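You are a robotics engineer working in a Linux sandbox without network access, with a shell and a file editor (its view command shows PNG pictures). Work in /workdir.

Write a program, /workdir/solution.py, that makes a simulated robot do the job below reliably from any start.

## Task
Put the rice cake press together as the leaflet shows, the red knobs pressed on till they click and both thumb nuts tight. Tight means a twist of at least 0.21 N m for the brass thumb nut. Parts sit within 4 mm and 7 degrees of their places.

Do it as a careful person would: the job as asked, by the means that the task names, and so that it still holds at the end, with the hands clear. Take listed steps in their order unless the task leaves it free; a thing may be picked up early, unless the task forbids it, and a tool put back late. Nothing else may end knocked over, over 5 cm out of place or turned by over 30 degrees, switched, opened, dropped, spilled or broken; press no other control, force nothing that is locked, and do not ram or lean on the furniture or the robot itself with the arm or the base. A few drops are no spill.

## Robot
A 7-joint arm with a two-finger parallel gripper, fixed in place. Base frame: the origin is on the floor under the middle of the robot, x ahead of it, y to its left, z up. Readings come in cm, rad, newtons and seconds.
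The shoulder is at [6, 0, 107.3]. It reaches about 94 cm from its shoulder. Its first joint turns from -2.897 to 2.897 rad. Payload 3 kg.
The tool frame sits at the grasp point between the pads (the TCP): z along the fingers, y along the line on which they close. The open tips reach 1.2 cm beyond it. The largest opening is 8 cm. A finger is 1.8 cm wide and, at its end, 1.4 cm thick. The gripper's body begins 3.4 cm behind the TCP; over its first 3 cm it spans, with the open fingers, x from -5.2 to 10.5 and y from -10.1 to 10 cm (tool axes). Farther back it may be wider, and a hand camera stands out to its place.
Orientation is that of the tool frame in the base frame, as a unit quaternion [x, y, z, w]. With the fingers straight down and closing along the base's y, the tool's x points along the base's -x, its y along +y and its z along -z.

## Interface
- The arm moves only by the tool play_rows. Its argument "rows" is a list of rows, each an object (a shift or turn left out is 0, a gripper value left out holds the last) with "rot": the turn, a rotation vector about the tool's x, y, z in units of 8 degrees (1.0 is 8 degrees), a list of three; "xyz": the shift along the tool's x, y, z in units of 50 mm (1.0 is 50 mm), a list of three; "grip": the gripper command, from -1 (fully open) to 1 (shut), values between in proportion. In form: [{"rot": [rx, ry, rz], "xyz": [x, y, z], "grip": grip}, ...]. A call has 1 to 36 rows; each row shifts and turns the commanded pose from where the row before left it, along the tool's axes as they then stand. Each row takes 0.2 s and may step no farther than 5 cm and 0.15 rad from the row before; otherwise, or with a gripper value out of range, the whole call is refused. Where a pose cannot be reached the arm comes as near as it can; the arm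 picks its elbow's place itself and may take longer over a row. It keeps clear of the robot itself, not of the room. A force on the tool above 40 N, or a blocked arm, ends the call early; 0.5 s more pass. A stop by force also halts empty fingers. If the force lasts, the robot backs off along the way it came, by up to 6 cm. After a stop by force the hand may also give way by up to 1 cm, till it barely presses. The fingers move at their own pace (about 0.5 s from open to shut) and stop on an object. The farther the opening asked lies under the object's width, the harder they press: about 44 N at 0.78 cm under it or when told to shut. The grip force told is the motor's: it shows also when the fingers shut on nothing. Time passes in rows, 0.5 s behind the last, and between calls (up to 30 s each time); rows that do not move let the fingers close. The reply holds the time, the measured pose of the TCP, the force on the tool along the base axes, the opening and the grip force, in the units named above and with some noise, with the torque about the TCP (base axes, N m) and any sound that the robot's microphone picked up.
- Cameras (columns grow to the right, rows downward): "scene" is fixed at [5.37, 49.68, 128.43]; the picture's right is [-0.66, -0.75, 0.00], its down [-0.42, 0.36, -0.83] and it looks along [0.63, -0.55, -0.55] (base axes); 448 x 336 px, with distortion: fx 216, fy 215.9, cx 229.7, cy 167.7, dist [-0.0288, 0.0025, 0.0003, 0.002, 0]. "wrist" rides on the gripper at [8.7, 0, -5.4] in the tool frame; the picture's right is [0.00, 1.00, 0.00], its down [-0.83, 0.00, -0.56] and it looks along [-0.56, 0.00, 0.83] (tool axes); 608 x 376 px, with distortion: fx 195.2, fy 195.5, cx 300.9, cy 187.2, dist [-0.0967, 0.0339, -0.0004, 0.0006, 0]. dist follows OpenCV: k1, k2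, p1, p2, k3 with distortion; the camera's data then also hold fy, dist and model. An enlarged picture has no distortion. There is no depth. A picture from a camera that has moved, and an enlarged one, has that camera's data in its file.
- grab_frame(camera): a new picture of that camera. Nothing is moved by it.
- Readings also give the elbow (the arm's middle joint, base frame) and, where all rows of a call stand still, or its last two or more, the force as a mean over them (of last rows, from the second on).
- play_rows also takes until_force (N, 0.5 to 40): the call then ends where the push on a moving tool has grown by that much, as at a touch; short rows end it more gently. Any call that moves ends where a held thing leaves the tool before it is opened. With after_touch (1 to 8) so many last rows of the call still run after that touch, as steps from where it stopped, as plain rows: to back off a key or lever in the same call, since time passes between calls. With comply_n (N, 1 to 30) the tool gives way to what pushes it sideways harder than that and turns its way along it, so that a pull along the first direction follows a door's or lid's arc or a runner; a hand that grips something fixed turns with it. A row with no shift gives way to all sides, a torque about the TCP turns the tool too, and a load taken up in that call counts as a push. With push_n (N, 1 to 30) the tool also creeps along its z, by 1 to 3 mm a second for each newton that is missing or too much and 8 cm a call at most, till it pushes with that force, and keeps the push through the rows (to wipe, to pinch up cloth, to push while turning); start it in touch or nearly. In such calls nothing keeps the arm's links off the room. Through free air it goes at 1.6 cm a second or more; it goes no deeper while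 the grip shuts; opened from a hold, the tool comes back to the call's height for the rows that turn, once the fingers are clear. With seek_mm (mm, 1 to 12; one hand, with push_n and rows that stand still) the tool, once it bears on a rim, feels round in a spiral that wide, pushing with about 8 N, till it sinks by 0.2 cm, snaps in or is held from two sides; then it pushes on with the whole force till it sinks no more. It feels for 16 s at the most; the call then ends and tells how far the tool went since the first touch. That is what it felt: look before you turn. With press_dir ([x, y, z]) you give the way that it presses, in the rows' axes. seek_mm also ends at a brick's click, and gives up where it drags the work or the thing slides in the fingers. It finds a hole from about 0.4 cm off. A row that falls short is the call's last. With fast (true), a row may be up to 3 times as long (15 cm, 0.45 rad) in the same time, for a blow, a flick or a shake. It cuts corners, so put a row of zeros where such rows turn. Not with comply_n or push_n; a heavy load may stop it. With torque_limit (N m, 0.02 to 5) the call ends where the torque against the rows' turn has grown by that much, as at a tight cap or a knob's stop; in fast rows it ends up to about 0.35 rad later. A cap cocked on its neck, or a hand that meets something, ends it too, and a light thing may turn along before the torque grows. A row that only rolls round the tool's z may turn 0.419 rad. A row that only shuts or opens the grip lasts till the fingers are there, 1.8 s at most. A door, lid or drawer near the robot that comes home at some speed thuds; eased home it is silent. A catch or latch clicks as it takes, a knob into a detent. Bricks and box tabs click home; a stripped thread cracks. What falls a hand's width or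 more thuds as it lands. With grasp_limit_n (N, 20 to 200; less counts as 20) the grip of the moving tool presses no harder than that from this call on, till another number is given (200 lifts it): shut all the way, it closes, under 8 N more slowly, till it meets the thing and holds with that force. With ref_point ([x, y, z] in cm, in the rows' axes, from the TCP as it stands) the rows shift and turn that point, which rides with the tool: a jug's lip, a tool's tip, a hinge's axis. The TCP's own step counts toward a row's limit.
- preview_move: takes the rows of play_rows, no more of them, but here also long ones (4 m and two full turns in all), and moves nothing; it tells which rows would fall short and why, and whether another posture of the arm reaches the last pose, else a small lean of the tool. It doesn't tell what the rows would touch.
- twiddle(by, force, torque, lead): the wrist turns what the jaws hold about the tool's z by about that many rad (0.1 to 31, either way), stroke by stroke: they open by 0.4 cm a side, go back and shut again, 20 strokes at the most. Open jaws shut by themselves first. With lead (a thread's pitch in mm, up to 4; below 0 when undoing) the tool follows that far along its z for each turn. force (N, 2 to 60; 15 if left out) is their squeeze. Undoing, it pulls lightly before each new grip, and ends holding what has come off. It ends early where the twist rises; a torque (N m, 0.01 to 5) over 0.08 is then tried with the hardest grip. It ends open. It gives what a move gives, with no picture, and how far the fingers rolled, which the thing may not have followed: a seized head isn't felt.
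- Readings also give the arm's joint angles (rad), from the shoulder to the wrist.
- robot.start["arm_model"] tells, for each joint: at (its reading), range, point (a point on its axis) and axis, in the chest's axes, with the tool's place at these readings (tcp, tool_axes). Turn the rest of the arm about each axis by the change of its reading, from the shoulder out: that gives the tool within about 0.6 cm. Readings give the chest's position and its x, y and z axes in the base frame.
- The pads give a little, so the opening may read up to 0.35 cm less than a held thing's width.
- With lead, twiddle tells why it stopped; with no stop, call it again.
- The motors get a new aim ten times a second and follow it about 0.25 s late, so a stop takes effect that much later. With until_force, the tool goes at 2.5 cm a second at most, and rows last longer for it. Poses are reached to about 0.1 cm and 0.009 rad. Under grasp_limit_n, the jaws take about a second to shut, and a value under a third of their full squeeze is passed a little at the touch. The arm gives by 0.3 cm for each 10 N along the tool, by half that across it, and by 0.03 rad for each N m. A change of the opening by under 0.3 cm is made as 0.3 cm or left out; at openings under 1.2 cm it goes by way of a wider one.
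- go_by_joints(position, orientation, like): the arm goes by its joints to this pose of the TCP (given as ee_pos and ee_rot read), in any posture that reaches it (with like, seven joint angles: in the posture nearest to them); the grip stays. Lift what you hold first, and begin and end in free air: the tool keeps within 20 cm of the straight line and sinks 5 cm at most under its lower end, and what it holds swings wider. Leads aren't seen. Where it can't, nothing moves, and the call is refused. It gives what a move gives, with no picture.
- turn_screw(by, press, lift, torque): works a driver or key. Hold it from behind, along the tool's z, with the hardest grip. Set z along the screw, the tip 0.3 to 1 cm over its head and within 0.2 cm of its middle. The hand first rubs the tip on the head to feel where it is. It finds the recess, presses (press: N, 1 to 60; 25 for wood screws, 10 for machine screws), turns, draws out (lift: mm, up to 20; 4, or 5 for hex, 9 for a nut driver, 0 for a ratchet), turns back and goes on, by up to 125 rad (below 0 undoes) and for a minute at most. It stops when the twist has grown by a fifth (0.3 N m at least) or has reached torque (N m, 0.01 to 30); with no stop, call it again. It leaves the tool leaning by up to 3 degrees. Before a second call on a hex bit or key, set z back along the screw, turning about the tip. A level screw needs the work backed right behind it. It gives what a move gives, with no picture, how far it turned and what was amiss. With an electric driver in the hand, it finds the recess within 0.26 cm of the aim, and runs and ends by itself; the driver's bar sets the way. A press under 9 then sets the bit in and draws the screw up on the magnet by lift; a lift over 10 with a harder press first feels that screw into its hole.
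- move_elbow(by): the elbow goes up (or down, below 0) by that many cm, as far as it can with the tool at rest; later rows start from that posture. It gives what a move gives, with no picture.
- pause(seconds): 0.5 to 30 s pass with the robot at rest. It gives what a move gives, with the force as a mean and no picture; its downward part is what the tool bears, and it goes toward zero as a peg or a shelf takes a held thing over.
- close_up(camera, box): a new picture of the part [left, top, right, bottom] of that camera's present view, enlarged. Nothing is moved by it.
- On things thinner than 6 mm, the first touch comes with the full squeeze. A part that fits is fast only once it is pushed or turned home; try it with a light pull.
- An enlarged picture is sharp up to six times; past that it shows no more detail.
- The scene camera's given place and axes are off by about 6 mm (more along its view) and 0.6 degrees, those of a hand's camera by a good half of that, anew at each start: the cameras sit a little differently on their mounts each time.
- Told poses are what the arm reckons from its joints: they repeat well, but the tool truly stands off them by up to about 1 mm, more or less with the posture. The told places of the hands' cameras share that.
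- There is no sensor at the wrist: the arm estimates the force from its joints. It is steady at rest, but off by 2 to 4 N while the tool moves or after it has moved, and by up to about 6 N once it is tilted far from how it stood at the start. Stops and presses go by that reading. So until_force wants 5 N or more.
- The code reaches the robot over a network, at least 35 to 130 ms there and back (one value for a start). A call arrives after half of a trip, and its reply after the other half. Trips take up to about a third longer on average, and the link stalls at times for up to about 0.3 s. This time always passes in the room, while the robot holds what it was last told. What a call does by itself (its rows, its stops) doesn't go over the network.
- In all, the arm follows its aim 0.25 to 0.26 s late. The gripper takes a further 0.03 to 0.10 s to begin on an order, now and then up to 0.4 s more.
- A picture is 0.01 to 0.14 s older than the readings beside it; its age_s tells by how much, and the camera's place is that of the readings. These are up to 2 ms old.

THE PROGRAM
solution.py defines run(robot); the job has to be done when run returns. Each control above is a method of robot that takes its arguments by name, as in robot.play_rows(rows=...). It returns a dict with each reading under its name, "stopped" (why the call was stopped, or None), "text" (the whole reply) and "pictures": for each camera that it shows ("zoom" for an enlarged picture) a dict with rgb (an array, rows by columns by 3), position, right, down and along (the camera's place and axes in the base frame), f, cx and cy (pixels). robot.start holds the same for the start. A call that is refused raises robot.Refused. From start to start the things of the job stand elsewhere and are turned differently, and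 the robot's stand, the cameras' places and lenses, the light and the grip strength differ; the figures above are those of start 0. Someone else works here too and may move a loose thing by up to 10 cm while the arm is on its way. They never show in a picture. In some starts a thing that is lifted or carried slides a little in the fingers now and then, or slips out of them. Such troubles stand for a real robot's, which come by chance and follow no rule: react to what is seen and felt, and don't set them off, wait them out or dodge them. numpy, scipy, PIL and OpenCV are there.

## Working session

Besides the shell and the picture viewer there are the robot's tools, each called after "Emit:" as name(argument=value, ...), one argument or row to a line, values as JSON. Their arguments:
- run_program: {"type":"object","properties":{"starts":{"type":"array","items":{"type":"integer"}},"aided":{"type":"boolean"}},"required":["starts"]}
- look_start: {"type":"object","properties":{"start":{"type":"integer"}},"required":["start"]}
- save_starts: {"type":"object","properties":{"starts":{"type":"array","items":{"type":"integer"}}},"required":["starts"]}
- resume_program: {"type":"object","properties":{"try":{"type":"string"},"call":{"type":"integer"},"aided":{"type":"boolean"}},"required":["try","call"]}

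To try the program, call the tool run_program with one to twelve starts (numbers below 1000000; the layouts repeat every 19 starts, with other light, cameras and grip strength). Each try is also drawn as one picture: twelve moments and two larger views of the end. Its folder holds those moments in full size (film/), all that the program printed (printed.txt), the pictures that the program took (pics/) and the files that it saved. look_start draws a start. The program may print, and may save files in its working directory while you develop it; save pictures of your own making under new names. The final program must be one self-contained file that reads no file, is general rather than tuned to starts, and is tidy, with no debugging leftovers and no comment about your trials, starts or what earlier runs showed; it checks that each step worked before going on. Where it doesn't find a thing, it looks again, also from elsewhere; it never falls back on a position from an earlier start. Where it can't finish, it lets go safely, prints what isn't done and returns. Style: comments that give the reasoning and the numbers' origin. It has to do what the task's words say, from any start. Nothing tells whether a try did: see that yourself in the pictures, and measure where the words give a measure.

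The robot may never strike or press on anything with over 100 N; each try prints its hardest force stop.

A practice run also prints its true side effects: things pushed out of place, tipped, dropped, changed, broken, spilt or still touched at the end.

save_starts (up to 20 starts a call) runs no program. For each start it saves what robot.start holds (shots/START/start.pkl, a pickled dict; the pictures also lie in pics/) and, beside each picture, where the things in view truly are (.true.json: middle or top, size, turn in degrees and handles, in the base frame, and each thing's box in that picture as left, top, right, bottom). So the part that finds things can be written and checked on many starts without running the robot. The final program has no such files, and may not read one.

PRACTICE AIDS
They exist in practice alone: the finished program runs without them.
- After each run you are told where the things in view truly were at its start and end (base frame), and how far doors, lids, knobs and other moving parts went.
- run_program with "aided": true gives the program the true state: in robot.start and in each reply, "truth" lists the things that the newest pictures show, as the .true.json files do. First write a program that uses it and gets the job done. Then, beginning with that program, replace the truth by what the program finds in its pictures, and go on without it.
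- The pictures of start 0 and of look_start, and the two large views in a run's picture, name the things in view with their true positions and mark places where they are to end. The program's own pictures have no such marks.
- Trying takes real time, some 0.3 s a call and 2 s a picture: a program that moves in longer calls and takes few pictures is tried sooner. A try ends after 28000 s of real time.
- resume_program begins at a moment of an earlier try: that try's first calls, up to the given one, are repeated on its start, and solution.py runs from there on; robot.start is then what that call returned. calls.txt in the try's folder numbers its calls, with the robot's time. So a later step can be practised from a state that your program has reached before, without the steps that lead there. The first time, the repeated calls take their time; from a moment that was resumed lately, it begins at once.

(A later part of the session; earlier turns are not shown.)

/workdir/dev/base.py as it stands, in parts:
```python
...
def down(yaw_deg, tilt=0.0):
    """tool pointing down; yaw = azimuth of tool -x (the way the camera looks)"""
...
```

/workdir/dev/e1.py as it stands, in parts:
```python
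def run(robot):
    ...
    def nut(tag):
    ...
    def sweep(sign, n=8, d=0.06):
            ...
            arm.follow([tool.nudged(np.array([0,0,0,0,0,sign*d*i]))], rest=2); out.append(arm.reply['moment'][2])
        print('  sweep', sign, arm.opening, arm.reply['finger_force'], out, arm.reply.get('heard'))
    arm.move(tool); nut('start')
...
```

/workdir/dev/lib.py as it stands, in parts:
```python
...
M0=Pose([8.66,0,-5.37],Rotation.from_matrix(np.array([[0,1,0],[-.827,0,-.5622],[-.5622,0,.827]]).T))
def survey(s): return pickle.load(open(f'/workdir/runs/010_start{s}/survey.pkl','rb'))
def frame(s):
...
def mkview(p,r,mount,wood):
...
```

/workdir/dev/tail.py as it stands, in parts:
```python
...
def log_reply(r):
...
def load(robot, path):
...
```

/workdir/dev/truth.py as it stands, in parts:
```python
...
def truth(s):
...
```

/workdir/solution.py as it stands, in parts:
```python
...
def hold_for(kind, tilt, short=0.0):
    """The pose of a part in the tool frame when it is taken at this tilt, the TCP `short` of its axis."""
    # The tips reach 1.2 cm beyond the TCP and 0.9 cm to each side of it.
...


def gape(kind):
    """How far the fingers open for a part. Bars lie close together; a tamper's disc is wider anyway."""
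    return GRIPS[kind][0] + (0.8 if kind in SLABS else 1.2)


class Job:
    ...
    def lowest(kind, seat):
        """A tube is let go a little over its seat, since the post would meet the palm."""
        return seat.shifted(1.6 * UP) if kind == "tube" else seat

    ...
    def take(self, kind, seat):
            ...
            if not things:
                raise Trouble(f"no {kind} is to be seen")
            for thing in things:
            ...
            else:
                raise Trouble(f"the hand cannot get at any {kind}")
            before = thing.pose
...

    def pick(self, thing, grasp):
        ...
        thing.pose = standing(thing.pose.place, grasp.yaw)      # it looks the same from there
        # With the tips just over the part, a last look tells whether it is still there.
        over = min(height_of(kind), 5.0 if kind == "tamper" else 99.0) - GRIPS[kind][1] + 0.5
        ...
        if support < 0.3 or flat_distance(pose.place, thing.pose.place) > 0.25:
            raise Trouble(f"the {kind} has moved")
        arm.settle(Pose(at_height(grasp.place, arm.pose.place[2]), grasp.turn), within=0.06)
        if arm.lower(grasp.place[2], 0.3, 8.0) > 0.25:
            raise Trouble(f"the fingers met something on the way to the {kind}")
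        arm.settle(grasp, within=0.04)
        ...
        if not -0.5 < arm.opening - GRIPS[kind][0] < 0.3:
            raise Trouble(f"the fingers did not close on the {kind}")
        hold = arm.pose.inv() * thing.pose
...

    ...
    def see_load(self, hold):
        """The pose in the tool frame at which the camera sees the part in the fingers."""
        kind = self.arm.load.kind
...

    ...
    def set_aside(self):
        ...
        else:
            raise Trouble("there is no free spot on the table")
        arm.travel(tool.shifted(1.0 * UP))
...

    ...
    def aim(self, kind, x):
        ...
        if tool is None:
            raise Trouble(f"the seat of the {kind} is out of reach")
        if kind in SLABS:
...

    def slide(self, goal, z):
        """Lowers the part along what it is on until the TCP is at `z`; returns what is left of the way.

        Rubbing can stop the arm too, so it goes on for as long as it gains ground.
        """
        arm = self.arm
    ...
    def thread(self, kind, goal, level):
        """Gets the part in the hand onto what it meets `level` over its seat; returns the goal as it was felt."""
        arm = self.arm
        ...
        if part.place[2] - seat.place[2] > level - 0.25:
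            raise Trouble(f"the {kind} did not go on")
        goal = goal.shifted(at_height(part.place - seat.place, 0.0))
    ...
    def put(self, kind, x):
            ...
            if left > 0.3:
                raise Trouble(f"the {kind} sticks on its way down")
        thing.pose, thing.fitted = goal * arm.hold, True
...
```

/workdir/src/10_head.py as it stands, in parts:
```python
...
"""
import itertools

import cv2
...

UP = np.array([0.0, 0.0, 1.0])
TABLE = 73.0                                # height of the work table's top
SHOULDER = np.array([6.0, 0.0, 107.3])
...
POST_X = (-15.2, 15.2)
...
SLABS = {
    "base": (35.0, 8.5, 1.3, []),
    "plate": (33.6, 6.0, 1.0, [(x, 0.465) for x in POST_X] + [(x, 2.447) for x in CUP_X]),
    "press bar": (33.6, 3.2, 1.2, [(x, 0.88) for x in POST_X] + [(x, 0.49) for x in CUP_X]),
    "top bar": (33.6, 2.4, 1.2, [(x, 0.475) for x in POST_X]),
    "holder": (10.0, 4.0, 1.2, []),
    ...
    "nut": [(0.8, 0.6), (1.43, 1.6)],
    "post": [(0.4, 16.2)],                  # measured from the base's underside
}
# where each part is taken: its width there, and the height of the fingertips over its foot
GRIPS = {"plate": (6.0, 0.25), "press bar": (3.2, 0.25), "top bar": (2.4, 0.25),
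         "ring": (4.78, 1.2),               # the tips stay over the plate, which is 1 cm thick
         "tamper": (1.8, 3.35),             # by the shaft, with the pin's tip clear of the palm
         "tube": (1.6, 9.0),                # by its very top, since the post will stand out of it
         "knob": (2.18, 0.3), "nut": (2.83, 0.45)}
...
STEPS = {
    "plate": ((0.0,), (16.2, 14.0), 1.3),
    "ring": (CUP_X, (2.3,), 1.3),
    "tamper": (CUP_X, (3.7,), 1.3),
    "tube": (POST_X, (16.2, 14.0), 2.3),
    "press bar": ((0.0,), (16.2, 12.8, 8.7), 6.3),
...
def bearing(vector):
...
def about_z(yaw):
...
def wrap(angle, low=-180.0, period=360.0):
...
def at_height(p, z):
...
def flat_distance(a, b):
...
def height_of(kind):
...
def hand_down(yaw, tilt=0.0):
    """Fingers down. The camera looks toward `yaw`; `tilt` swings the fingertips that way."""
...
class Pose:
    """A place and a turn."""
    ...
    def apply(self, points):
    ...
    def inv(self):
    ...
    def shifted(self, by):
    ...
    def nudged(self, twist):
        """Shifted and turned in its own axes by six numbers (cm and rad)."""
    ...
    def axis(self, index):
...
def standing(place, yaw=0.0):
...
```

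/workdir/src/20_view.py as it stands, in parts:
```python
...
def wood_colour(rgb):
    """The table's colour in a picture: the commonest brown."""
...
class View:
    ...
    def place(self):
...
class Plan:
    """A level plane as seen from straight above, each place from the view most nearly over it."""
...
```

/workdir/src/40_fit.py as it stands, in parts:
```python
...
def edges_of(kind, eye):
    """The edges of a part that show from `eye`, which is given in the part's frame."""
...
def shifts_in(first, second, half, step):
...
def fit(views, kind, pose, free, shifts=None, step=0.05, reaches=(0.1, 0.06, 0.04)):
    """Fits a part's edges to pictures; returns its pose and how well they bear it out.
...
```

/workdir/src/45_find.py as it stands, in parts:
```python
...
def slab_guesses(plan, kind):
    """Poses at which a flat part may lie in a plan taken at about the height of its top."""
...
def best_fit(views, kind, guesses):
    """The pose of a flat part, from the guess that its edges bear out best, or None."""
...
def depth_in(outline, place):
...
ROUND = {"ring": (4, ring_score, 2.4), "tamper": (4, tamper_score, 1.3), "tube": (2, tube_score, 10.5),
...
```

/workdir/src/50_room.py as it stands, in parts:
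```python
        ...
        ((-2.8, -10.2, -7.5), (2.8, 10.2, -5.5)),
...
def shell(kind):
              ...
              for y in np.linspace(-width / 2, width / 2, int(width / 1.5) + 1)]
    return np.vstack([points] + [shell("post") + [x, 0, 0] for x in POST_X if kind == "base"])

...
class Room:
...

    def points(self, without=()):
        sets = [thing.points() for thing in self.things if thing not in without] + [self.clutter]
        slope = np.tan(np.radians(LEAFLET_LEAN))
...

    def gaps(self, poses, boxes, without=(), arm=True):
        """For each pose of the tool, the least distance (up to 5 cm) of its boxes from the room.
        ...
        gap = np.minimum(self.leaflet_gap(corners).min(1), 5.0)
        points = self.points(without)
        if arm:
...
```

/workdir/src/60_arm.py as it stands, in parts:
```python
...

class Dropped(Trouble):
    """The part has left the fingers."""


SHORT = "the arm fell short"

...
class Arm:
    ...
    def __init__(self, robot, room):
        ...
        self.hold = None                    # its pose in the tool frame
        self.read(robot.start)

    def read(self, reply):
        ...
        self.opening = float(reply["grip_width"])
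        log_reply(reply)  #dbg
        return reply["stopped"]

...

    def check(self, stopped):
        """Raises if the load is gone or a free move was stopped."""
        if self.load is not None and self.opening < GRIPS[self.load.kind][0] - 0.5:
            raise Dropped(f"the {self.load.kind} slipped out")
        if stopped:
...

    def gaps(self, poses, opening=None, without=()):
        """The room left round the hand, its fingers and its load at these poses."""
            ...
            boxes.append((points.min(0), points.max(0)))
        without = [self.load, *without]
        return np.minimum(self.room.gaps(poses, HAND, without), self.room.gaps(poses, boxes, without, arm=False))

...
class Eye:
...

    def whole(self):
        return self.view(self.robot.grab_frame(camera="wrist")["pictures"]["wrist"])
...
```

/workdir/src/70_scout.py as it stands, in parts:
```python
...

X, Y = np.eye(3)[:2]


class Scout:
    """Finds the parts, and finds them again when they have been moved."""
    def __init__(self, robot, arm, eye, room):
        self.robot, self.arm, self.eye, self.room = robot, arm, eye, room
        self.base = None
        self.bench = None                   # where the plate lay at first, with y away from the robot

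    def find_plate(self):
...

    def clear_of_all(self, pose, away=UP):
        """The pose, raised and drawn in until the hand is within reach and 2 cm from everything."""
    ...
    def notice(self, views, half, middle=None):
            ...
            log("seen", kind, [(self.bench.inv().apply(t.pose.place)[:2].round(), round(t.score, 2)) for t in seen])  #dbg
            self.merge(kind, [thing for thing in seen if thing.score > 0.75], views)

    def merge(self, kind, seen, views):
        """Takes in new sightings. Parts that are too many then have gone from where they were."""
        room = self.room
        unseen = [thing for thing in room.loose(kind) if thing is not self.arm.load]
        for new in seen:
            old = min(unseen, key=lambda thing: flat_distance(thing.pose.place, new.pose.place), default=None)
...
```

View /workdir/v/a.png

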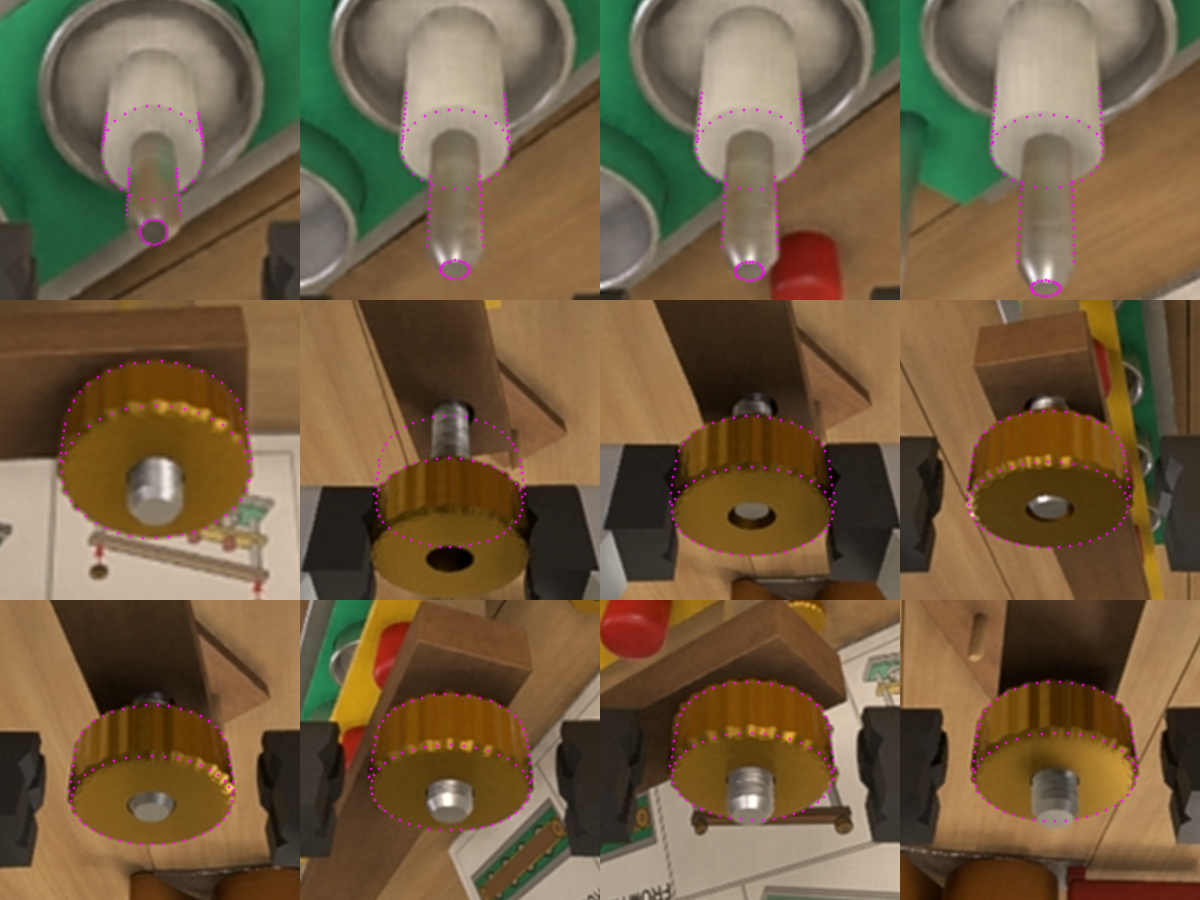

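```bash
cd /workdir && cat > src/55_grasps.py <<'E'


# ---------------------------------------------------------------- choosing how to hold a part

TILTS = (0, -8, -15, -22, -30, 8, 15)       # of the hand, in the order of liking
FAR_TILTS = (-38, -45, -52)                 # for parts at the end of the arm's reach


def hold_for(kind, tilt, short=0.0):
    """The pose of a part in the tool frame when it is taken at this tilt, the TCP `short` of its axis."""
    # The tips reach 1.2 cm beyond the TCP and 0.9 cm to each side of it.
    height = GRIPS[kind][1] + 1.2 * np.cos(np.radians(tilt)) + 0.9 * abs(np.sin(np.radians(tilt)))
    return Pose([-short * np.sign(tilt), 0.0, height], hand_down(0.0, tilt)).inv()


def gape(kind):
    """How far the fingers open for a part. Bars lie close together; a tamper's disc is wider anyway."""
    return GRIPS[kind][0] + (0.8 if kind in SLABS else 1.2)


def lowest(kind, seat):
    """A tube is let go a little over its seat, since the post would meet the palm."""
    return seat.shifted(1.6 * UP) if kind == "tube" else seat


def best_pose(room, kind, pose, hold, twisted=45.0):
    """The tool's pose with the most room for a part so held at `pose`, and a mark that is below 0
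    if it is too tight. A round part may face any way, a bar two."""
    yaws = pose.yaw + np.arange(0.0, 360.0, 180.0 if kind in SLABS else 6.0)
    tools = [tool for tool in (standing(pose.place, yaw) * hold.inv() for yaw in yaws) if at_ease(tool)]
    if not tools:
        return None, -9.0
    hand, fingers = room.gaps(tools, HAND), room.gaps(tools, finger_boxes(gape(kind)), arm=False)
    marks = np.minimum(np.minimum(hand - 0.45, 3 * (fingers - 0.15)), 1.5)
    # Among equals: an arm that is not quite stretched, and a twist near the one it has.
    liking = [0.2 * min(ARM_SPAN[1] - span(tool), 2.0) - abs(twist(tool) - twisted) / 1500 for tool in tools]
    best = int(np.argmax(np.where(marks > 0, marks + liking, marks - 1)))
    return tools[best], float(marks[best])


def grasp_for_seat(room, thing, seat, twisted=45.0):
    """A grasp with which the part can also go to its seat, or None."""
    kind, room = thing.kind, room.without([thing])
    options = []
    for tilt in (0,) if kind in SLABS or kind == "nut" else TILTS:      # a nut is turned about the fingers' axis
        hold = hold_for(kind, tilt)
        grasp, mark = best_pose(room, kind, thing.pose, hold, twisted)
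        if mark > 0 and kind not in SLABS:
            mark = min(mark, best_pose(room, kind, lowest(kind, seat), hold)[1])
        if mark > 0:
            options.append((mark - abs(tilt) / 30, grasp))
        if mark > 0.6:
            break
    return max(options, key=lambda option: option[0])[1] if options else None


def any_grasp(room, thing, twisted=45.0):
    """A grasp that will do for moving the part on the table, or None."""
    kind, room = thing.kind, room.without([thing])
    options = []
    for tilt in (0,) if kind in SLABS else TILTS + FAR_TILTS:
        for short in (0.0, 0.5) if tilt <= -30 else (0.0,):
            grasp, mark = best_pose(room, kind, thing.pose, hold_for(kind, tilt, short), twisted)
            if mark > 0:
                ease = min(mark, 0.8) + 0.5 * min(ARM_SPAN[1] - span(grasp), 1.5)
                if ease > 1.5:
                    return grasp
                options.append((ease - abs(tilt) / 60 - short / 3, grasp))
    return max(options, key=lambda option: option[0])[1] if options else None
E
cat > src/80_job.py <<'E'


# ---------------------------------------------------------------- handling parts

class Hands:
    """Takes parts up and sets them down."""

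    def __init__(self, arm, eye, scout):
        self.arm, self.eye, self.scout, self.room = arm, eye, scout, arm.room
        self.sight = None                   # where in the tool frame the camera last saw the load

    def take(self, thing, choose):
        """Looks at a loose part and picks it up by the grasp that `choose` gives for what is seen."""
        arm, kind = self.arm, thing.kind
        self.scout.locate(thing, choose())
        grasp = choose()
        if grasp is None:
            raise Trouble(f"the hand has no room at the {kind}")
        log("grasp", kind, round(twist(grasp)), round(grasp.tilt), round(span(grasp), 1))  #dbg
        thing.pose = standing(thing.pose.place, grasp.yaw)      # it looks the same from there
        # With the tips just over the part, a last look tells whether it is still there.
        arm.travel(grasp.shifted((height_of(kind) - GRIPS[kind][1] + 0.5) * UP), rest=2, opening=gape(kind))
        pose, support = fit([self.eye.between()], kind, thing.pose, (0, 1), shifts_in(X, Y, 0.5, 0.05))
        log("last look", (thing.pose.inv() * pose).place, round(support, 2))  #dbg
        if support < 0.3 or flat_distance(pose.place, thing.pose.place) > 0.3:
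            raise Trouble(f"the {kind} has moved")
        arm.settle(Pose(at_height(grasp.place, arm.pose.place[2]), grasp.turn), within=0.08)
        if arm.lower(grasp.place[2], 0.3, 8.0) > 0.25:
            raise Trouble(f"the fingers met something on the way to the {kind}")
        arm.settle(grasp, within=0.06)
        arm.grip(0.0)
        log("gripped", kind, arm.opening, arm.reply["finger_force"])  #dbg
        if not -0.4 < arm.opening - GRIPS[kind][0] < 0.3:
            raise Trouble(f"the fingers did not close on the {kind}")
        # The pads have centred the part and turned it parallel to themselves.
        hold = arm.pose.inv() * thing.pose
        arm.load = thing
        arm.hold = Pose(hold.place * [1, 0, 1], Rotation.from_rotvec(hold.turn.as_rotvec() * Y))
        self.sight = self.see_load(arm.hold)
        arm.rise(4.0 if kind == "tube" else 1.5)                # off its peg, or off the table

    def see_load(self, hold):
        """The pose in the tool frame at which the camera sees the part in the fingers."""
        kind = self.arm.load.kind
        view = self.eye.between()
        expected = view.tool * hold
        free = (0, 1, 2) if kind == "knob" else (0, 1, 2, 4)    # a knob's outline hardly shows its lean
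        pose, support = fit([view], kind, expected, free, shifts_in(expected.axis(0), expected.axis(2), 0.8, 0.05))
        change = expected.inv() * pose  #dbg
        log("hold", kind, change.place, change.turn.as_rotvec(degrees=True)[1].round(1), round(support, 2), self.arm.opening)  #dbg
        return view.tool.inv() * pose

    def check_hold(self):
        """Sees whether the part has slid in the fingers, and allows for it."""
        arm = self.arm
        sight = self.see_load(self.sight)
        # Its distance from the camera is the least sure, so only a shift across the picture counts.
        eye = self.eye.mount.place
        points = edges_of(arm.load.kind, self.sight.inv().apply(eye))[:, 0]
        rays = [pose.apply(points) - eye for pose in (self.sight, sight)]
        shift = np.mean(np.linalg.norm(np.cross(*rays), axis=1) / np.linalg.norm(rays[0], axis=1))
        log("shift", round(shift, 2), "SLID" * int(shift > 0.12))  #dbg
        if shift > 0.12:
            arm.hold, self.sight = sight * self.sight.inv() * arm.hold, sight

    def set_aside(self, later):
        """Stands the part in the hand on a free spot, where the hand also has room in the room `later`."""
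        arm, thing = self.arm, self.arm.load
        room, kind = self.room.without([thing]), thing.kind
        self.check_hold()
        others = cKDTree(np.vstack([room.points(), later.points()])[:, :2])
        spots = [self.scout.bench.apply([x, y, 0.0]) for x in range(-51, 52, 3) for y in range(-18, 28, 3)]
        spots = [spot for spot in spots if 40 < flat_distance(spot, SHOULDER) < 72 and depth_in(room.table, spot) > 6
                 and others.query(spot[:2])[0] > 5.5 and room.leaflet_gap(spot) > 8]
        spots.sort(key=lambda spot: flat_distance(spot, arm.pose.place) - 6 * min(others.query(spot[:2])[0], 12.0))
        for spot in [thing.pose] if kind in SLABS else map(standing, spots):    # a bar goes back where it lay
            tool, mark = best_pose(room, kind, spot, arm.hold, twist(arm.pose))
            if mark > 0 and (kind in SLABS or all(best_pose(r, kind, spot, hold_for(kind, 0))[1] > 1 for r in (room, later))):
                break
        else:
            raise Trouble("there is no free spot on the table")
        arm.travel(tool.shifted(1.0 * UP))
        left = arm.lower(tool.place[2] - 0.1)
        log("aside", kind, spot.place, round(left, 2))  #dbg
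        thing.pose = standing(at_height((arm.pose * arm.hold).place, TABLE), tool.yaw)
        self.let_go()
        self.withdraw(kind)

    def let_go(self):
        kind, self.arm.load = self.arm.load.kind, None
        self.arm.grip(gape(kind))

    def withdraw(self, kind):
        self.arm.rise(max(height_of(kind) - GRIPS[kind][1] + 0.8, 2.0), 0.6)


# ---------------------------------------------------------------- the job

# what a round part goes onto, and the height of that thing's foot over the table
TARGETS = {"ring": ("cup", 1.3), "tamper": ("ring", 1.3), "tube": ("post", 0.0), "knob": ("pin", 1.3),
           "nut": ("post", 0.0)}
SEATED = {"tamper": "stem", "nut": "wheel"}     # parts that look different on their seats
LEAD = 1.25                                 # mm, the pitch of the posts' M8 thread
TIGHT = 0.32                                # N m: the 0.21 asked for and the 0.1 that a reading may be off


class Job:
    def __init__(self, robot):
        self.robot = robot
        self.room = Room()
        self.arm = Arm(robot, self.room)
        self.eye = Eye(robot, self.arm)
        self.scout = Scout(robot, self.arm, self.eye, self.room)
        self.hands = Hands(self.arm, self.eye, self.scout)

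    def seat(self, kind, x):
        return self.scout.base.pose * Pose([x, 0.0, STEPS[kind][2]])

    def room_for(self, kind):
        """The room with the press built up to this kind of part, and without the loose parts."""
        room = self.room.without([thing for thing in self.room.things if thing.kind in STEPS])
        for other in list(STEPS)[:list(STEPS).index(kind) + 1]:
            room.things += [Thing(other, self.seat(other, x)) for x in STEPS[other][0]]
        return room

    # ------------------------------------------------------------ getting hold of the next part

    def move_aside(self, thing):
        self.hands.take(thing, lambda: any_grasp(self.room, thing, twist(self.arm.pose)))
        self.hands.set_aside(self.room_for(thing.kind))

    def fetch_early(self):
        """Moves the parts that the growing press would shut in, such as between itself and the leaflet."""
        for thing in [thing for kind in ROUND for thing in self.room.loose(kind)]:
            if (thing in self.room.things and flat_distance(thing.pose.place, self.scout.base.pose.place) < 32
                    and any_grasp(self.room_for(thing.kind), thing) is None and any_grasp(self.room, thing) is not None):
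                log("EARLY", thing.kind, thing.pose.place)  #dbg
                self.move_aside(thing)

    def in_the_way(self, thing):
        """A loose part that has to go before the hand can get at this one, or None."""
        near = sorted((other for kind in ROUND for other in self.room.loose(kind) if other is not thing),
                      key=lambda other: flat_distance(other.pose.place, thing.pose.place))[:6]
        for count in (1, 2, 3):
            for group in itertools.combinations(near, count):
                if any_grasp(self.room.without(group), thing) is not None:
                    for other in group:
                        if any_grasp(self.room, other) is not None:
                            return other
        return None

    def fetch(self, kind, x):
        """Picks up a part of this kind so that it can go to its seat, if need be by way of a better spot."""
        room, seat = self.room, self.seat(kind, x)
        for _ in range(5):
            things = sorted(room.loose(kind), key=lambda thing: flat_distance(thing.pose.place, SHOULDER))
            if not things:
                raise Trouble(f"no {kind} is to be seen")
            for thing in things:
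                if grasp_for_seat(room, thing, seat) is not None:
                    return self.hands.take(thing, lambda: grasp_for_seat(room, thing, seat, twist(self.arm.pose)))
            movable = itertools.chain((thing for thing in things if kind in ROUND and any_grasp(room, thing) is not None),
                                      filter(None, map(self.in_the_way, things)))
            thing = next(movable, None)
            if thing is None:
                break
            log("ASIDE for", kind, thing.kind, thing.pose.place)  #dbg
            self.move_aside(thing)
        raise Trouble(f"the hand cannot get at any {kind}")

    # ------------------------------------------------------------ fitting it

    def aim(self, kind, x):
        """Measures the seat of the part in the hand and goes over it; returns the tool's pose with the part home."""
        arm, scout = self.arm, self.scout
        seat = self.seat(kind, x)
        tool, mark = best_pose(self.room.without([arm.load]), kind, lowest(kind, seat), arm.hold, twist(arm.pose))
        if tool is None:
            raise Trouble(f"the seat of the {kind} is out of reach")
        if kind in SLABS:
            scout.measure_posts(tool.turn)
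            seat = self.seat(kind, x)
            seat = standing(seat.place, wrap(seat.yaw, tool.yaw - 90, 180))
        else:
            feature, foot = TARGETS[kind]
            found = scout.measure(feature, scout.base.pose * Pose([x, 0.0, foot]), tool.turn)
            seat = standing(at_height(found.place, seat.place[2]), tool.yaw)
        log("aim", kind, round(twist(tool)), round(tool.tilt), round(mark, 2))  #dbg
        _, meets, home = STEPS[kind]
        arm.travel((seat * arm.hold.inv()).shifted((meets[0] - home + 1.5) * UP), rest=2)
        self.hands.check_hold()
        return seat * arm.hold.inv()

    def slide(self, goal, z):
        """Lowers the part along what it is on until the TCP is at `z`; returns what is left of the way.

        Rubbing can stop the arm too, so it goes on for as long as it gains ground.
        """
        arm = self.arm
        while arm.pose.place[2] - z > 0.1:
            before = arm.pose.place[2]
            arm.follow(line(arm.pose, Pose(at_height(goal.place, z), goal.turn), 0.4), until_force=10.0)
            arm.check(None)
            if before - arm.pose.place[2] < 0.15:
                break
        return arm.pose.place[2] - z

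    def thread(self, kind, goal, level):
        """Gets the part in the hand onto what it meets `level` over its seat; returns the goal as it was felt."""
        arm = self.arm
        probes = arm.hold.apply([[x, 0.0, 0.0] for x in (POST_X if kind in SLABS else (0.0,))])
        over, inside = level + (0.35 if kind in SLABS else 0.2), goal.place[2] + level - 0.45
        if arm.pose.place[2] < inside:
            return goal
        self.slide(goal, goal.place[2] + over)
        arm.settle(goal.shifted(over * UP), probes, 0.06 if kind in SLABS else 0.03 if kind == "ring" else 0.045)
        left = arm.lower(inside, 0.07)
        log("thread", kind, round(level, 1), "left", round(left, 2), "moved", (arm.pose.place - goal.place)[:2] @ about_z(goal.yaw).as_matrix()[:2, :2], arm.reply["force"], arm.reply["moment"])  #dbg
        if left < 0.2:
            return goal
        arm.push(8.0, 3, seek_mm=3.0)
        # The hand gives way to torque while it seeks; it is set straight again about the part.
        part, seat = arm.pose * arm.hold, goal * arm.hold
        log("SOUGHT", kind, (seat.inv() * part).place, (seat.inv() * part).turn.as_rotvec(degrees=True), arm.reply["stopped"])  #dbg
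        if part.place[2] - seat.place[2] > level - 0.25:
            raise Trouble(f"the {kind} did not go on")
        goal = goal.shifted(at_height(part.place - seat.place, 0.0))
        arm.move(goal.shifted((part.place[2] - seat.place[2]) * UP), 0.1, rest=1)
        return goal

    def height_over(self, kind, seat):
        """How high over its seat the part under the hand is seen to be, or None if it is not seen."""
        seat = standing(seat.place, self.arm.pose.yaw)
        pose, support = fit([self.eye.between()], SEATED.get(kind, kind), seat, (1, 2),
                            shifts_in(seat.axis(1), UP, 1.2, 0.05))
        log("after", kind, (seat.inv() * pose).place, round(support, 2))  #dbg
        return pose.place[2] - seat.place[2] if support > 0.3 else None

    def put(self, kind, x):
        """Brings the part in the hand to its seat and lets go; a nut only as far as its thread."""
        arm, thing = self.arm, self.arm.load
        _, meets, home = STEPS[kind]
        goal = self.aim(kind, x)
        for meet in meets:
            goal = self.thread(kind, goal, meet - home)
        seat = goal * arm.hold
        # It goes down as far as the hand has room, and slides what is left.
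        stops = [goal.shifted(z * UP) for z in np.arange(0.0, 3.0, 0.2)]
        stop = stops[int(np.argmax(self.room.without([thing]).gaps(stops, HAND) > 0.35))]
        self.slide(goal, stop.place[2] + (1.1 if kind == "nut" else 0.4))
        left = arm.lower(stop.place[2] - 0.05, 0.1)
        log("home", kind, round(stop.place[2] - goal.place[2], 2), round(left, 2), arm.reply["force"])  #dbg
        # A nut's thread takes 0.75 cm over its seat, and a knob's catch 0.15 cm.
        play = 0.35 + {"nut": 0.75, "knob": 0.15}.get(kind, 0.0)
        if left > play:
            raise Trouble(f"the {kind} sticks on its way down")
        if kind == "knob":
            self.press()
        self.hands.let_go()
        height = self.height_over(kind, seat)
        if height is None or height > play:
            raise Trouble(f"the {kind} is not seen on its seat")
        thing.pose, thing.fitted = seat, True
        if kind != "nut":
            self.hands.withdraw(kind)
        return thing

    def press(self):
        """Presses on the knob, harder step by step, until it clicks."""
        arm = self.arm
        for force in (10.0, 15.0, 20.0, 25.0, 30.0):
            if "snap" not in arm.heard:
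                arm.push(force, 8)
                log("press", force, arm.pose.place[2], arm.reply["force"])  #dbg
        arm.push(2.0, 5)

    def twist_of(self, tool):
        """The twist that the nut between the jaws withstands.

        The reading drifts with the joints' angles, so the same turn is made with open jaws first.
        """
        arm = self.arm
        readings = []
        for opening in (gape("nut"), 0.0):
            arm.move(tool, rest=1)
            arm.grip(opening)
            for turn in (0.06, 0.12, 0.18, 0.24):
                arm.move(tool.nudged(np.append(np.zeros(5), turn)), rest=2)
                readings.append(arm.reply["moment"][2])
        arm.grip(gape("nut"))
        log("twist", readings)  #dbg
        return max(np.subtract(readings[4:], readings[:4]))

    def screw(self, nut):
        """Turns down the nut, which is on its thread, until it is seen on the bar and felt to be tight."""
        arm = self.arm
        for _ in range(8):
            tool = standing(nut.pose.place, arm.pose.yaw) * hold_for("nut", 0).inv()
            if flat_distance(arm.pose.place, tool.place) > 0.5 or arm.pose.place[2] > tool.place[2] + 1.5:
                tool = best_pose(self.room.without([nut]), "nut", nut.pose, hold_for("nut", 0))[0]
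                arm.travel(tool.shifted(3.0 * UP), rest=2, opening=gape("nut"))
            height = self.height_over("nut", nut.pose)
            if height is None:
                raise Trouble("the nut is not seen on its post")
            tool = tool.shifted(max(height, 0.0) * UP)
            arm.settle(tool, within=0.05)
            if height < 0.15 and arm.stalled and self.twist_of(tool) > TIGHT:
                return self.hands.withdraw("nut")
            arm.twiddle(by=31.0, force=15.0, torque=0.3, lead=LEAD)
        raise Trouble("the nut does not get tight")

    # ------------------------------------------------------------ the whole of it

    def recover(self):
        """Gets the hand out and empty, and looks over the table anew."""
        arm = self.arm
        if arm.load is not None and not arm.holding():
            self.room.things.remove(arm.load)
            arm.load = None
        if arm.load is None:
            arm.grip(min(arm.opening + 1.0, 8.0))
        arm.back_out()
        if arm.load is not None:
            self.hands.set_aside(self.room_for(arm.load.kind))
        self.scout.survey()

    def insist(self, action):
        """Does something, anew after each trouble."""
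        for attempt in range(6):
            try:
                if attempt:
                    self.recover()
                return action()
            except Trouble as trouble:
                print(f"{trouble}; trying again")
                log("TROUBLE", trouble, self.arm.pose.place, self.arm.opening)  #dbg
                last = trouble
        raise last

    def fit_part(self, kind, x):
        self.fetch_early()
        self.fetch(kind, x)
        self.arm.heard = ""
        return self.put(kind, x)

    def step(self, kind, x):
        thing = self.insist(lambda: self.fit_part(kind, x))
        if kind == "nut":
            self.insist(lambda: self.screw(thing))
E
python3 - <<'E'
p='src/50_room.py'; s=open(p).read()
s=s.replace('''    def points(self, without=()):
        sets = [thing.points() for thing in self.things if thing not in without] + [self.clutter]''','''    def without(self, things):
        room = copy.copy(self)
        room.things = [thing for thing in self.things if thing not in things]
        return room

    def points(self):
        sets = [thing.points() for thing in self.things] + [self.clutter]''')
s=s.replace("def gaps(self, poses, boxes, without=(), arm=True):","def gaps(self, poses, boxes, arm=True):").replace("points = self.points(without)","points = self.points()")
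s=s.replace('''    return np.vstack([points] + [shell("post") + [x, 0, 0] for x in POST_X if kind == "base"])''','''    uprights = {"base": ("post", POST_X), "holder": ("peg", (-3.0, 3.0))}.get(kind, (None, ()))
    return np.vstack([points] + [shell(uprights[0]) + [x, 0, 0] for x in uprights[1]])''')
open(p,'w').write(s)
p='src/10_head.py'; s=open(p).read()
s=s.replace("import itertools\n","import copy\nimport itertools\n")
s=s.replace('''    "post": [(0.4, 16.2)],                  # measured from the base's underside
''','''    "post": [(0.4, 16.2)],                  # measured from the base's underside
    "peg": [(0.4, 4.0)],                    # a tube stands on each of the holder's two, 6 cm apart
''')
s=s.replace("UP = np.array([0.0, 0.0, 1.0])","X, Y, UP = np.eye(3)")
open(p,'w').write(s)
p='src/60_arm.py'; s=open(p).read()
s=s.replace('''        self.read(robot.start)
''','''        self.heard = ""
        self.stalled = False                # whether the last twiddle ended at a rising twist
        self.read(robot.start)
''')
s=s.replace('''        log_reply(reply)  #dbg
''','''        self.heard += f" {reply.get('heard', '')}"
        log_reply(reply)  #dbg
''')
s=s.replace('''    def check(self, stopped):
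        """Raises if the load is gone or a free move was stopped."""
        if self.load is not None and self.opening < GRIPS[self.load.kind][0] - 0.5:
            raise Dropped(f"the {self.load.kind} slipped out")''','''    def holding(self):
        return self.opening > GRIPS[self.load.kind][0] - 0.5

    def check(self, stopped):
        """Raises if the load is gone or a free move was stopped."""
        if self.load is not None and not self.holding():
            raise Trouble(f"the {self.load.kind} slipped out")''')
s=s.replace('''class Dropped(Trouble):
    """The part has left the fingers."""


''','')
s=s.replace('''    def gaps(self, poses, opening=None, without=()):''','''    def push(self, force, rows, **options):
        """Presses straight down with this force for so many rows."""
        self.follow([], rest=rows, push_n=force, press_dir=self.pose.turn.inv().apply(-UP).tolist(), **options)
        self.check(None)

    def twiddle(self, **options):
        self.stalled = bool(self.read(self.robot.twiddle(**options)))

    def back_out(self):
        """Goes slowly straight up, off whatever the hand or its load is on or next to."""
        for _ in range(10):
            self.follow(line(self.pose, within_reach(self.pose.shifted(2.0 * UP)), 0.4))
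            if self.gaps([self.pose])[0] > 0.5:
                break

    def gaps(self, poses, opening=None):''')
s=s.replace('''        without = [self.load, *without]
        return np.minimum(self.room.gaps(poses, HAND, without), self.room.gaps(poses, boxes, without, arm=False))''','''        room = self.room.without([self.load])
        return np.minimum(room.gaps(poses, HAND), room.gaps(poses, boxes, arm=False))''')
s=s.replace('''    def whole(self):''','''    def between(self):
        """An enlarged picture of what is between and under the fingers."""
        return self.part([140, 60, 464, 345] if self.arm.opening > 4.5 else [190, 60, 414, 345])

    def whole(self):''')
open(p,'w').write(s)
p='src/70_scout.py'; s=open(p).read()
s=s.replace('''X, Y = np.eye(3)[:2]


''','')
s=s.replace('''    def clear_of_all(self''','''    def survey(self):
        """Looks over the whole bench again, each time from a little elsewhere."""
        room = self.room
        self.surveys += 1
        views = self.overview((0.0, 7.0, -7.0)[self.surveys % 3])
        plan = Plan(views, self.bench.place, TABLE + 1.1, 70, 0.15)
        for kind in ("base", "plate", "press bar", "top bar"):
            known = next((thing for thing in room.things if thing.kind == kind), None)
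            if known is not None and known.fitted and kind != "base":
                continue
            guesses = [guess for guess in slab_guesses(plan, kind) if depth_in(room.table, guess.place) > 0]
            pose = best_fit(views, kind, guesses + [known.pose] * (known is not None))
            if pose is None:
                continue
            if kind == "base":
                if flat_distance(pose.place, known.pose.place) > 0.3:
                    self.move_press(standing(pose.place, wrap(pose.yaw, known.pose.yaw - 90, 180)))
            elif known is None:
                room.things.append(Thing(kind, pose))
            else:
                known.pose = pose
        self.notice(views, 45.0)

    def clear_of_all(self''')
s=s.replace('''        self.base = None
''','''        self.base = None
        self.surveys = 0
''')
s=s.replace('''            self.merge(kind, [thing for thing in seen if thing.score > 0.75], views)
''','''            self.merge(kind, [thing for thing in seen if thing.score > 0.75], views)
        # The holder is known by the two tubes on its pegs.
        tubes = [thing.pose.place for thing in room.loose("tube")]
        if len(tubes) == 2 and abs(flat_distance(*tubes) - 6.0) < 1.0:
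            room.things = room.without(room.loose("holder")).things
            room.things.append(Thing("holder", standing(at_height(np.mean(tubes, 0), TABLE), bearing(tubes[1] - tubes[0]))))
''')
open(p,'w').write(s)
E
cat > dev/mkstate.py <<'E'
from lib import *
keep=lambda *a:None
os.makedirs('/workdir/states',exist_ok=True)
def P(p): return (p.place,p.turn.as_quat())
log=lambda *a:None
for s in S:
    L=survey(s); wood=wood_colour(L[2][1]['rgb']); c,y=frame(s)
    g=[t for t in truth(s) if 'green' in t['name']][0]
    vs=[mkview(p,r,M0,wood) for t,p,r in L if t=='survey']; cal=[mkview(p,r,M0,wood) for t,p,r in L if t=='cal']
    m,pl,sup=calibrate(cal,M0,standing(at_height(c,73),g['yaw']))
    for v in vs: v.camera=v.tool*m
    class A: load=None
    room=Room(); sc=Scout(None,A,None,room); sc.bench=standing(at_height(c,73),y-90)
    sc.map_table(vs); sc.notice(vs,45.0)
    print(s,round(sup,2),{k:sum(t.kind==k for t in room.things) for k in [*SLABS,*ROUND]},len(room.leaflets))
    pickle.dump(dict(things=[{**t.__dict__,'pose':P(t.pose)} for t in room.things],leaflets=[(P(p),w) for p,w in room.leaflets],clutter=room.clutter,table=room.table,bench=P(sc.bench)),open(f'/workdir/states/{s}.pkl','wb'))
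E
cd dev && time python3 mkstate.py
```

```text
slab base [0.84, 0.76, 0.97]
slab plate [1.0, 1.0, 1.0]
slab press bar [0.95, 0.99, 1.0]
slab top bar [0.65, 0.56, 0.39, 0.35, 0.39, 0.38, 0.51, 0.48, 0.52]
leaflets []
seen ring [(array([-22.,  -4.]), 1.0), (array([-31.,  -0.]), 1.0), (array([-42.,  11.]), 1.0)]
seen tamper [(array([37., -2.]), 1.0), (array([33., -9.]), 1.0), (array([26.,  9.]), 0.98), (array([43., 21.]), 0.98)]
seen tube [(array([-24.,  15.]), 0.95), (array([-31.,  16.]), 0.97)]
seen knob [(array([20., -2.]), 0.96), (array([33.,  8.]), 0.95), (array([27., 21.]), 0.96), (array([ 9., 23.]), 0.97), (array([-54., -11.]), 0.57)]
seen nut [(array([-26.,   8.]), 1.0), (array([-25., -13.]), 1.0)]
0 1.0 {'base': 1, 'plate': 1, 'press bar': 1, 'top bar': 1, 'holder': 1, 'ring': 3, 'tamper': 4, 'tube': 2, 'knob': 4, 'nut': 2} 0
slab base [0.97, 0.93, 0.98]
slab plate [1.0, 1.0, 1.0]
slab press bar [0.87, 0.95, 0.81]
slab top bar [0.53, 0.72, 0.67, 0.38, 0.43, 0.41, 0.24, 0.22, 0.29, 0.47, 0.29, 0.44, 0.36]
leaflets []
seen ring [(array([-22.,  -1.]), 1.0), (array([-21., -11.]), 1.0), (array([-30.,  -4.]), 1.0), (array([-41.,  23.]), 1.0)]
seen tamper [(array([23.,  5.]), 0.99), (array([ 38., -12.]), 0.98), (array([40., 10.]), 1.0), (array([25., 20.]), 0.89)]
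seen tube [(array([-27.,  13.]), 0.87), (array([-33.,  14.]), 0.87)]
seen knob [(array([37., -3.]), 0.94), (array([43.,  1.]), 0.95), (array([30., -9.]), 0.96), (array([ 8., 22.]), 0.94)]
seen nut [(array([-39.,  -7.]), 1.0), (array([-25.,   7.]), 1.0)]
1 0.99 {'base': 1, 'plate': 1, 'press bar': 1, 'top bar': 1, 'holder': 1, 'ring': 4, 'tamper': 4, 'tube': 2, 'knob': 4, 'nut': 2} 0
slab base [0.97, 0.81, 0.97]
slab plate [1.0, 1.0, 1.0]
slab press bar [0.82, 0.88]
slab top bar [0.8, 0.77, 0.8, 0.77]
leaflets [(array([-9.598, 12.66 ,  0.   ]), 7, 61)]
seen ring [(array([-29., -10.]), 1.0), (array([-49.,  -2.]), 1.0), (array([-45., -15.]), 1.0), (array([-46.,   8.]), 1.0)]
seen tamper [(array([36., -2.]), 1.0), (array([35., -9.]), 0.99), (array([ 18., -15.]), 0.95), (array([31., 14.]), 0.97)]
seen tube [(array([-38.,   4.]), 1.0), (array([-32.,   3.]), 1.0)]
seen knob [(array([21.,  0.]), 0.84), (array([23.,  9.]), 0.9), (array([16., 13.]), 0.92), (array([-3., 19.]), 0.99)]
seen nut [(array([-53., -15.]), 1.0), (array([-41.,  16.]), 1.0)]
3 1.0 {'base': 1, 'plate': 1, 'press bar': 1, 'top bar': 1, 'holder': 1, 'ring': 4, 'tamper': 4, 'tube': 2, 'knob': 4, 'nut': 2} 1
slab base [0.96, 0.79, 0.74]
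slab plate [1.0, 1.0, 1.0]
slab press bar [0.97, 0.99]
slab top bar [0.7, 0.64, 0.39, 0.3, 0.51, 0.49, 0.39, 0.7, 0.64]
leaflets []
seen ring [(array([-22.,  -1.]), 1.0), (array([-43.,  -3.]), 1.0), (array([-47.,   9.]), 1.0), (array([-37.,  24.]), 1.0)]
seen tamper [(array([25.,  2.]), 1.0), (array([34.,  1.]), 1.0), (array([16., -9.]), 0.99), (array([30., 15.]), 0.97), (array([-22.,  26.]), 0.62), (array([16., 26.]), 0.73)]
seen tube [(array([-35.,  11.]), 0.94), (array([-29.,  12.]), 0.98)]
seen knob [(array([33.,  8.]), 0.95), (array([20., 11.]), 0.98), (array([36., 17.]), 0.98), (array([14., 20.]), 0.96), (array([-62., -12.]), 0.65)]
seen nut [(array([-26.,  -8.]), 1.0), (array([-47., -14.]), 1.0)]
4 1.0 {'base': 1, 'plate': 1, 'press bar': 1, 'top bar': 1, 'holder': 1, 'ring': 4, 'tamper': 4, 'tube': 2, 'knob': 4, 'nut': 2} 0
slab base [0.97, 0.73, 0.97]
slab plate [1.0, 1.0, 1.0]
slab press bar [0.96, 0.97]
slab top bar [0.75, 0.69, 0.38, 0.36, 0.38, 0.34, 0.75, 0.69]
leaflets []
seen ring [(array([-22.,  -3.]), 1.0), (array([-37.,  -0.]), 1.0), (array([-46.,  -7.]), 1.0), (array([-44.,  20.]), 1.0)]
seen tamper [(array([24., -2.]), 1.0), (array([ 34., -10.]), 0.96), (array([ 25., -16.]), 0.79), (array([22., 25.]), 0.61), (array([16., 26.]), 0.57)]
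seen tube [(array([-26.,  14.]), 0.89), (array([-31.,  12.]), 0.91)]
seen knob [(array([38., -4.]), 1.0), (array([40., 10.]), 0.97), (array([31.,  9.]), 0.98), (array([21., 17.]), 0.95), (array([-56., -14.]), 0.58), (array([-58.,  -4.]), 0.57)]
seen nut [(array([-26.,   4.]), 1.0), (array([-11.,  21.]), 1.0)]
5 1.0 {'base': 1, 'plate': 1, 'press bar': 1, 'top bar': 1, 'holder': 1, 'ring': 4, 'tamper': 3, 'tube': 2, 'knob': 4, 'nut': 2} 0
slab base [0.94, 0.73, 0.98]
slab plate [1.0, 1.0, 1.0]
slab press bar [0.97, 0.96]
slab top bar [0.75, 0.64, 0.45, 0.34, 0.29]
leaflets [(array([10.717,  8.85 ,  0.   ]), 0, 43)]
seen ring [(array([-21.,  -8.]), 1.0), (array([-44., -10.]), 1.0), (array([-27.,   8.]), 1.0), (array([-44.,   9.]), 1.0)]
seen tamper [(array([41.,  3.]), 1.0), (array([ 42., -12.]), 0.97), (array([ 31., -11.]), 0.96), (array([26., 10.]), 0.98)]
seen tube [(array([-28.,  18.]), 0.94)]
seen knob [(array([22., -1.]), 0.98), (array([30.,  1.]), 0.98), (array([37., 14.]), 0.98), (array([42., 16.]), 0.99), (array([-56., -10.]), 0.57)]
seen nut [(array([-29.,  -4.]), 1.0), (array([-13.,  24.]), 1.0)]
7 1.0 {'base': 1, 'plate': 1, 'press bar': 1, 'top bar': 1, 'holder': 0, 'ring': 4, 'tamper': 4, 'tube': 1, 'knob': 4, 'nut': 2} 1
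slab base [0.88, 0.8, 0.97]
slab plate [1.0, 1.0, 0.98]
slab press bar [0.89, 0.93]
slab top bar [0.66, 0.56, 0.46, 0.39, 0.44, 0.45, 0.36, 0.32, 0.59, 0.56, 0.55, 0.55]
leaflets []
seen ring [(array([-21.,  -2.]), 1.0), (array([-40.,  -3.]), 1.0), (array([-31.,  -1.]), 1.0), (array([-30.,  17.]), 1.0)]
seen tamper [(array([37., -1.]), 1.0), (array([44.,  2.]), 0.98), (array([24., -7.]), 0.98), (array([ 37., -12.]), 0.97), (array([17., 25.]), 0.73), (array([-16.,  26.]), 0.58)]
seen tube [(array([-23.,   8.]), 0.96), (array([-29.,   9.]), 0.94)]
seen knob [(array([23.,  3.]), 0.99), (array([ 1., 15.]), 1.0), (array([26., 21.]), 0.99), (array([27., 26.]), 0.97)]
seen nut [(array([-21.,  -8.]), 1.0), (array([-28., -11.]), 1.0)]
8 1.0 {'base': 1, 'plate': 1, 'press bar': 1, 'top bar': 1, 'holder': 1, 'ring': 4, 'tamper': 4, 'tube': 2, 'knob': 4, 'nut': 2} 0
slab base [0.98, 0.93, 0.95, 0.97]
slab plate [1.0, 1.0, 1.0]
slab press bar [0.99, 1.0, 1.0]
slab top bar [0.51, 0.66, 0.66]
leaflets []
seen ring [(array([-37.,  -9.]), 1.0), (array([-22.,   0.]), 1.0), (array([-24., -13.]), 1.0), (array([-46.,  -2.]), 1.0)]
seen tamper [(array([23.,  2.]), 1.0), (array([ 27., -11.]), 1.0), (array([25., 10.]), 1.0), (array([20., 24.]), 0.87), (array([12., 25.]), 0.66), (array([-27.,  25.]), 0.59), (array([-3., 25.]), 0.57)]
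seen tube [(array([-34.,  15.]), 0.86), (array([-39.,  13.]), 0.87)]
seen knob [(array([35., -9.]), 0.95), (array([31., -0.]), 0.96), (array([32.,  7.]), 0.96), (array([-10.,  18.]), 0.96)]
seen nut [(array([-37., -15.]), 1.0), (array([-34.,   6.]), 1.0)]
9 1.0 {'base': 1, 'plate': 1, 'press bar': 1, 'top bar': 1, 'holder': 1, 'ring': 4, 'tamper': 4, 'tube': 2, 'knob': 4, 'nut': 2} 0
slab base [0.97, 0.84, 0.79]
slab plate [1.0, 1.0, 1.0]
slab press bar [0.96, 0.99]
slab top bar [0.67, 0.63, 0.29, 0.33]
leaflets []
seen ring [(array([-43., -10.]), 1.0), (array([-29.,  -3.]), 1.0), (array([-44.,   6.]), 1.0), (array([-36.,  20.]), 1.0)]
seen tamper [(array([21., -4.]), 1.0), (array([ 30., -16.]), 0.98), (array([36.,  1.]), 0.99), (array([ 22., -18.]), 0.96), (array([14., 26.]), 0.55)]
seen tube [(array([-28.,   7.]), 0.96), (array([-34.,  10.]), 0.97)]
seen knob [(array([19.,  8.]), 0.96), (array([30.,  1.]), 0.95), (array([24., 10.]), 0.95), (array([34.,  9.]), 0.95), (array([-62.,  -3.]), 0.62)]
seen nut [(array([-28., -11.]), 1.0), (array([-29.,  19.]), 1.0)]
11 1.0 {'base': 1, 'plate': 1, 'press bar': 1, 'top bar': 1, 'holder': 1, 'ring': 4, 'tamper': 4, 'tube': 2, 'knob': 4, 'nut': 2} 0
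slab base [0.97, 0.81, 0.98]
slab plate [0.99, 1.0, 1.0]
slab press bar [0.98, 1.0]
slab top bar [0.67, 0.76, 0.67, 0.75]
leaflets [(array([-3.502, 12.514,  0.   ]), -1, 53)]
seen ring [(array([-23.,  -1.]), 1.0), (array([-30.,  -2.]), 1.0), (array([-44., -11.]), 1.0), (array([-39.,  24.]), 1.0)]
seen tamper [(array([29., -9.]), 1.0), (array([30.,  8.]), 0.98), (array([38., 11.]), 0.9), (array([32., 17.]), 0.89)]
seen tube [(array([-24.,  13.]), 0.87), (array([-30.,  13.]), 0.91)]
seen knob [(array([33., -3.]), 0.95), (array([33.,  1.]), 0.93), (array([ 22., -14.]), 0.91), (array([25., 17.]), 0.98)]
seen nut [(array([-32.,  -9.]), 1.0), (array([-23.,  21.]), 1.0)]
14 0.99 {'base': 1, 'plate': 1, 'press bar': 1, 'top bar': 1, 'holder': 1, 'ring': 4, 'tamper': 4, 'tube': 2, 'knob': 4, 'nut': 2} 1
slab base [0.96, 0.78, 0.96]
slab plate [1.0, 1.0, 1.0]
slab press bar [0.75, 0.84, 0.91]
slab top bar [0.76, 0.72, 0.41, 0.3, 0.55, 0.76, 0.76, 0.72]
leaflets [(array([-9.134,  8.842,  0.   ]), 9, 41)]
seen ring [(array([-41.,  -2.]), 1.0), (array([-37., -17.]), 1.0), (array([-45.,  14.]), 1.0), (array([-32.,  20.]), 1.0)]
seen tamper [(array([23., -4.]), 1.0), (array([ 33., -10.]), 0.96), (array([ 22., -16.]), 0.95), (array([-59.,   7.]), 0.68), (array([34., 26.]), 0.96)]
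seen tube [(array([-22.,  -5.]), 0.87), (array([-33.,  -8.]), 1.0), (array([34., -8.]), 0.57), (array([-26.,   7.]), 0.97), (array([-32.,   7.]), 0.97)]
seen knob [(array([21.,  3.]), 0.97), (array([29.,  2.]), 0.98), (array([36., 13.]), 0.99), (array([-57., -16.]), 0.6), (array([32., 19.]), 0.98)]
seen nut [(array([-31.,  -8.]), 1.0), (array([-23.,  -6.]), 1.0)]
15 1.0 {'base': 1, 'plate': 1, 'press bar': 1, 'top bar': 1, 'holder': 0, 'ring': 4, 'tamper': 4, 'tube': 2, 'knob': 4, 'nut': 2} 1
slab base [0.96, 0.92, 0.96]
slab plate [0.98, 0.99, 0.96]
slab press bar [0.86, 0.84]
slab top bar [0.61, 0.66, 0.61, 0.66]
leaflets []
seen ring [(array([-34.,  -6.]), 1.0), (array([-36., -14.]), 1.0), (array([-26., -16.]), 1.0), (array([-44.,   8.]), 1.0)]
seen tamper [(array([21., -1.]), 1.0), (array([39.,  0.]), 1.0), (array([ 29., -15.]), 0.94), (array([30., 18.]), 0.87), (array([19., 24.]), 0.6)]
seen tube [(array([-27.,  14.]), 0.88), (array([-33.,  15.]), 0.88)]
seen knob [(array([29., -1.]), 0.93), (array([27., 10.]), 0.92), (array([44., 25.]), 0.95)]
seen nut [(array([-24.,  -1.]), 1.0), (array([-29.,   7.]), 1.0)]
18 0.98 {'base': 1, 'plate': 1, 'press bar': 1, 'top bar': 1, 'holder': 1, 'ring': 4, 'tamper': 4, 'tube': 2, 'knob': 3, 'nut': 2} 0
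real	1m41.292s
user	1m41.386s
sys	0m5.401s
```

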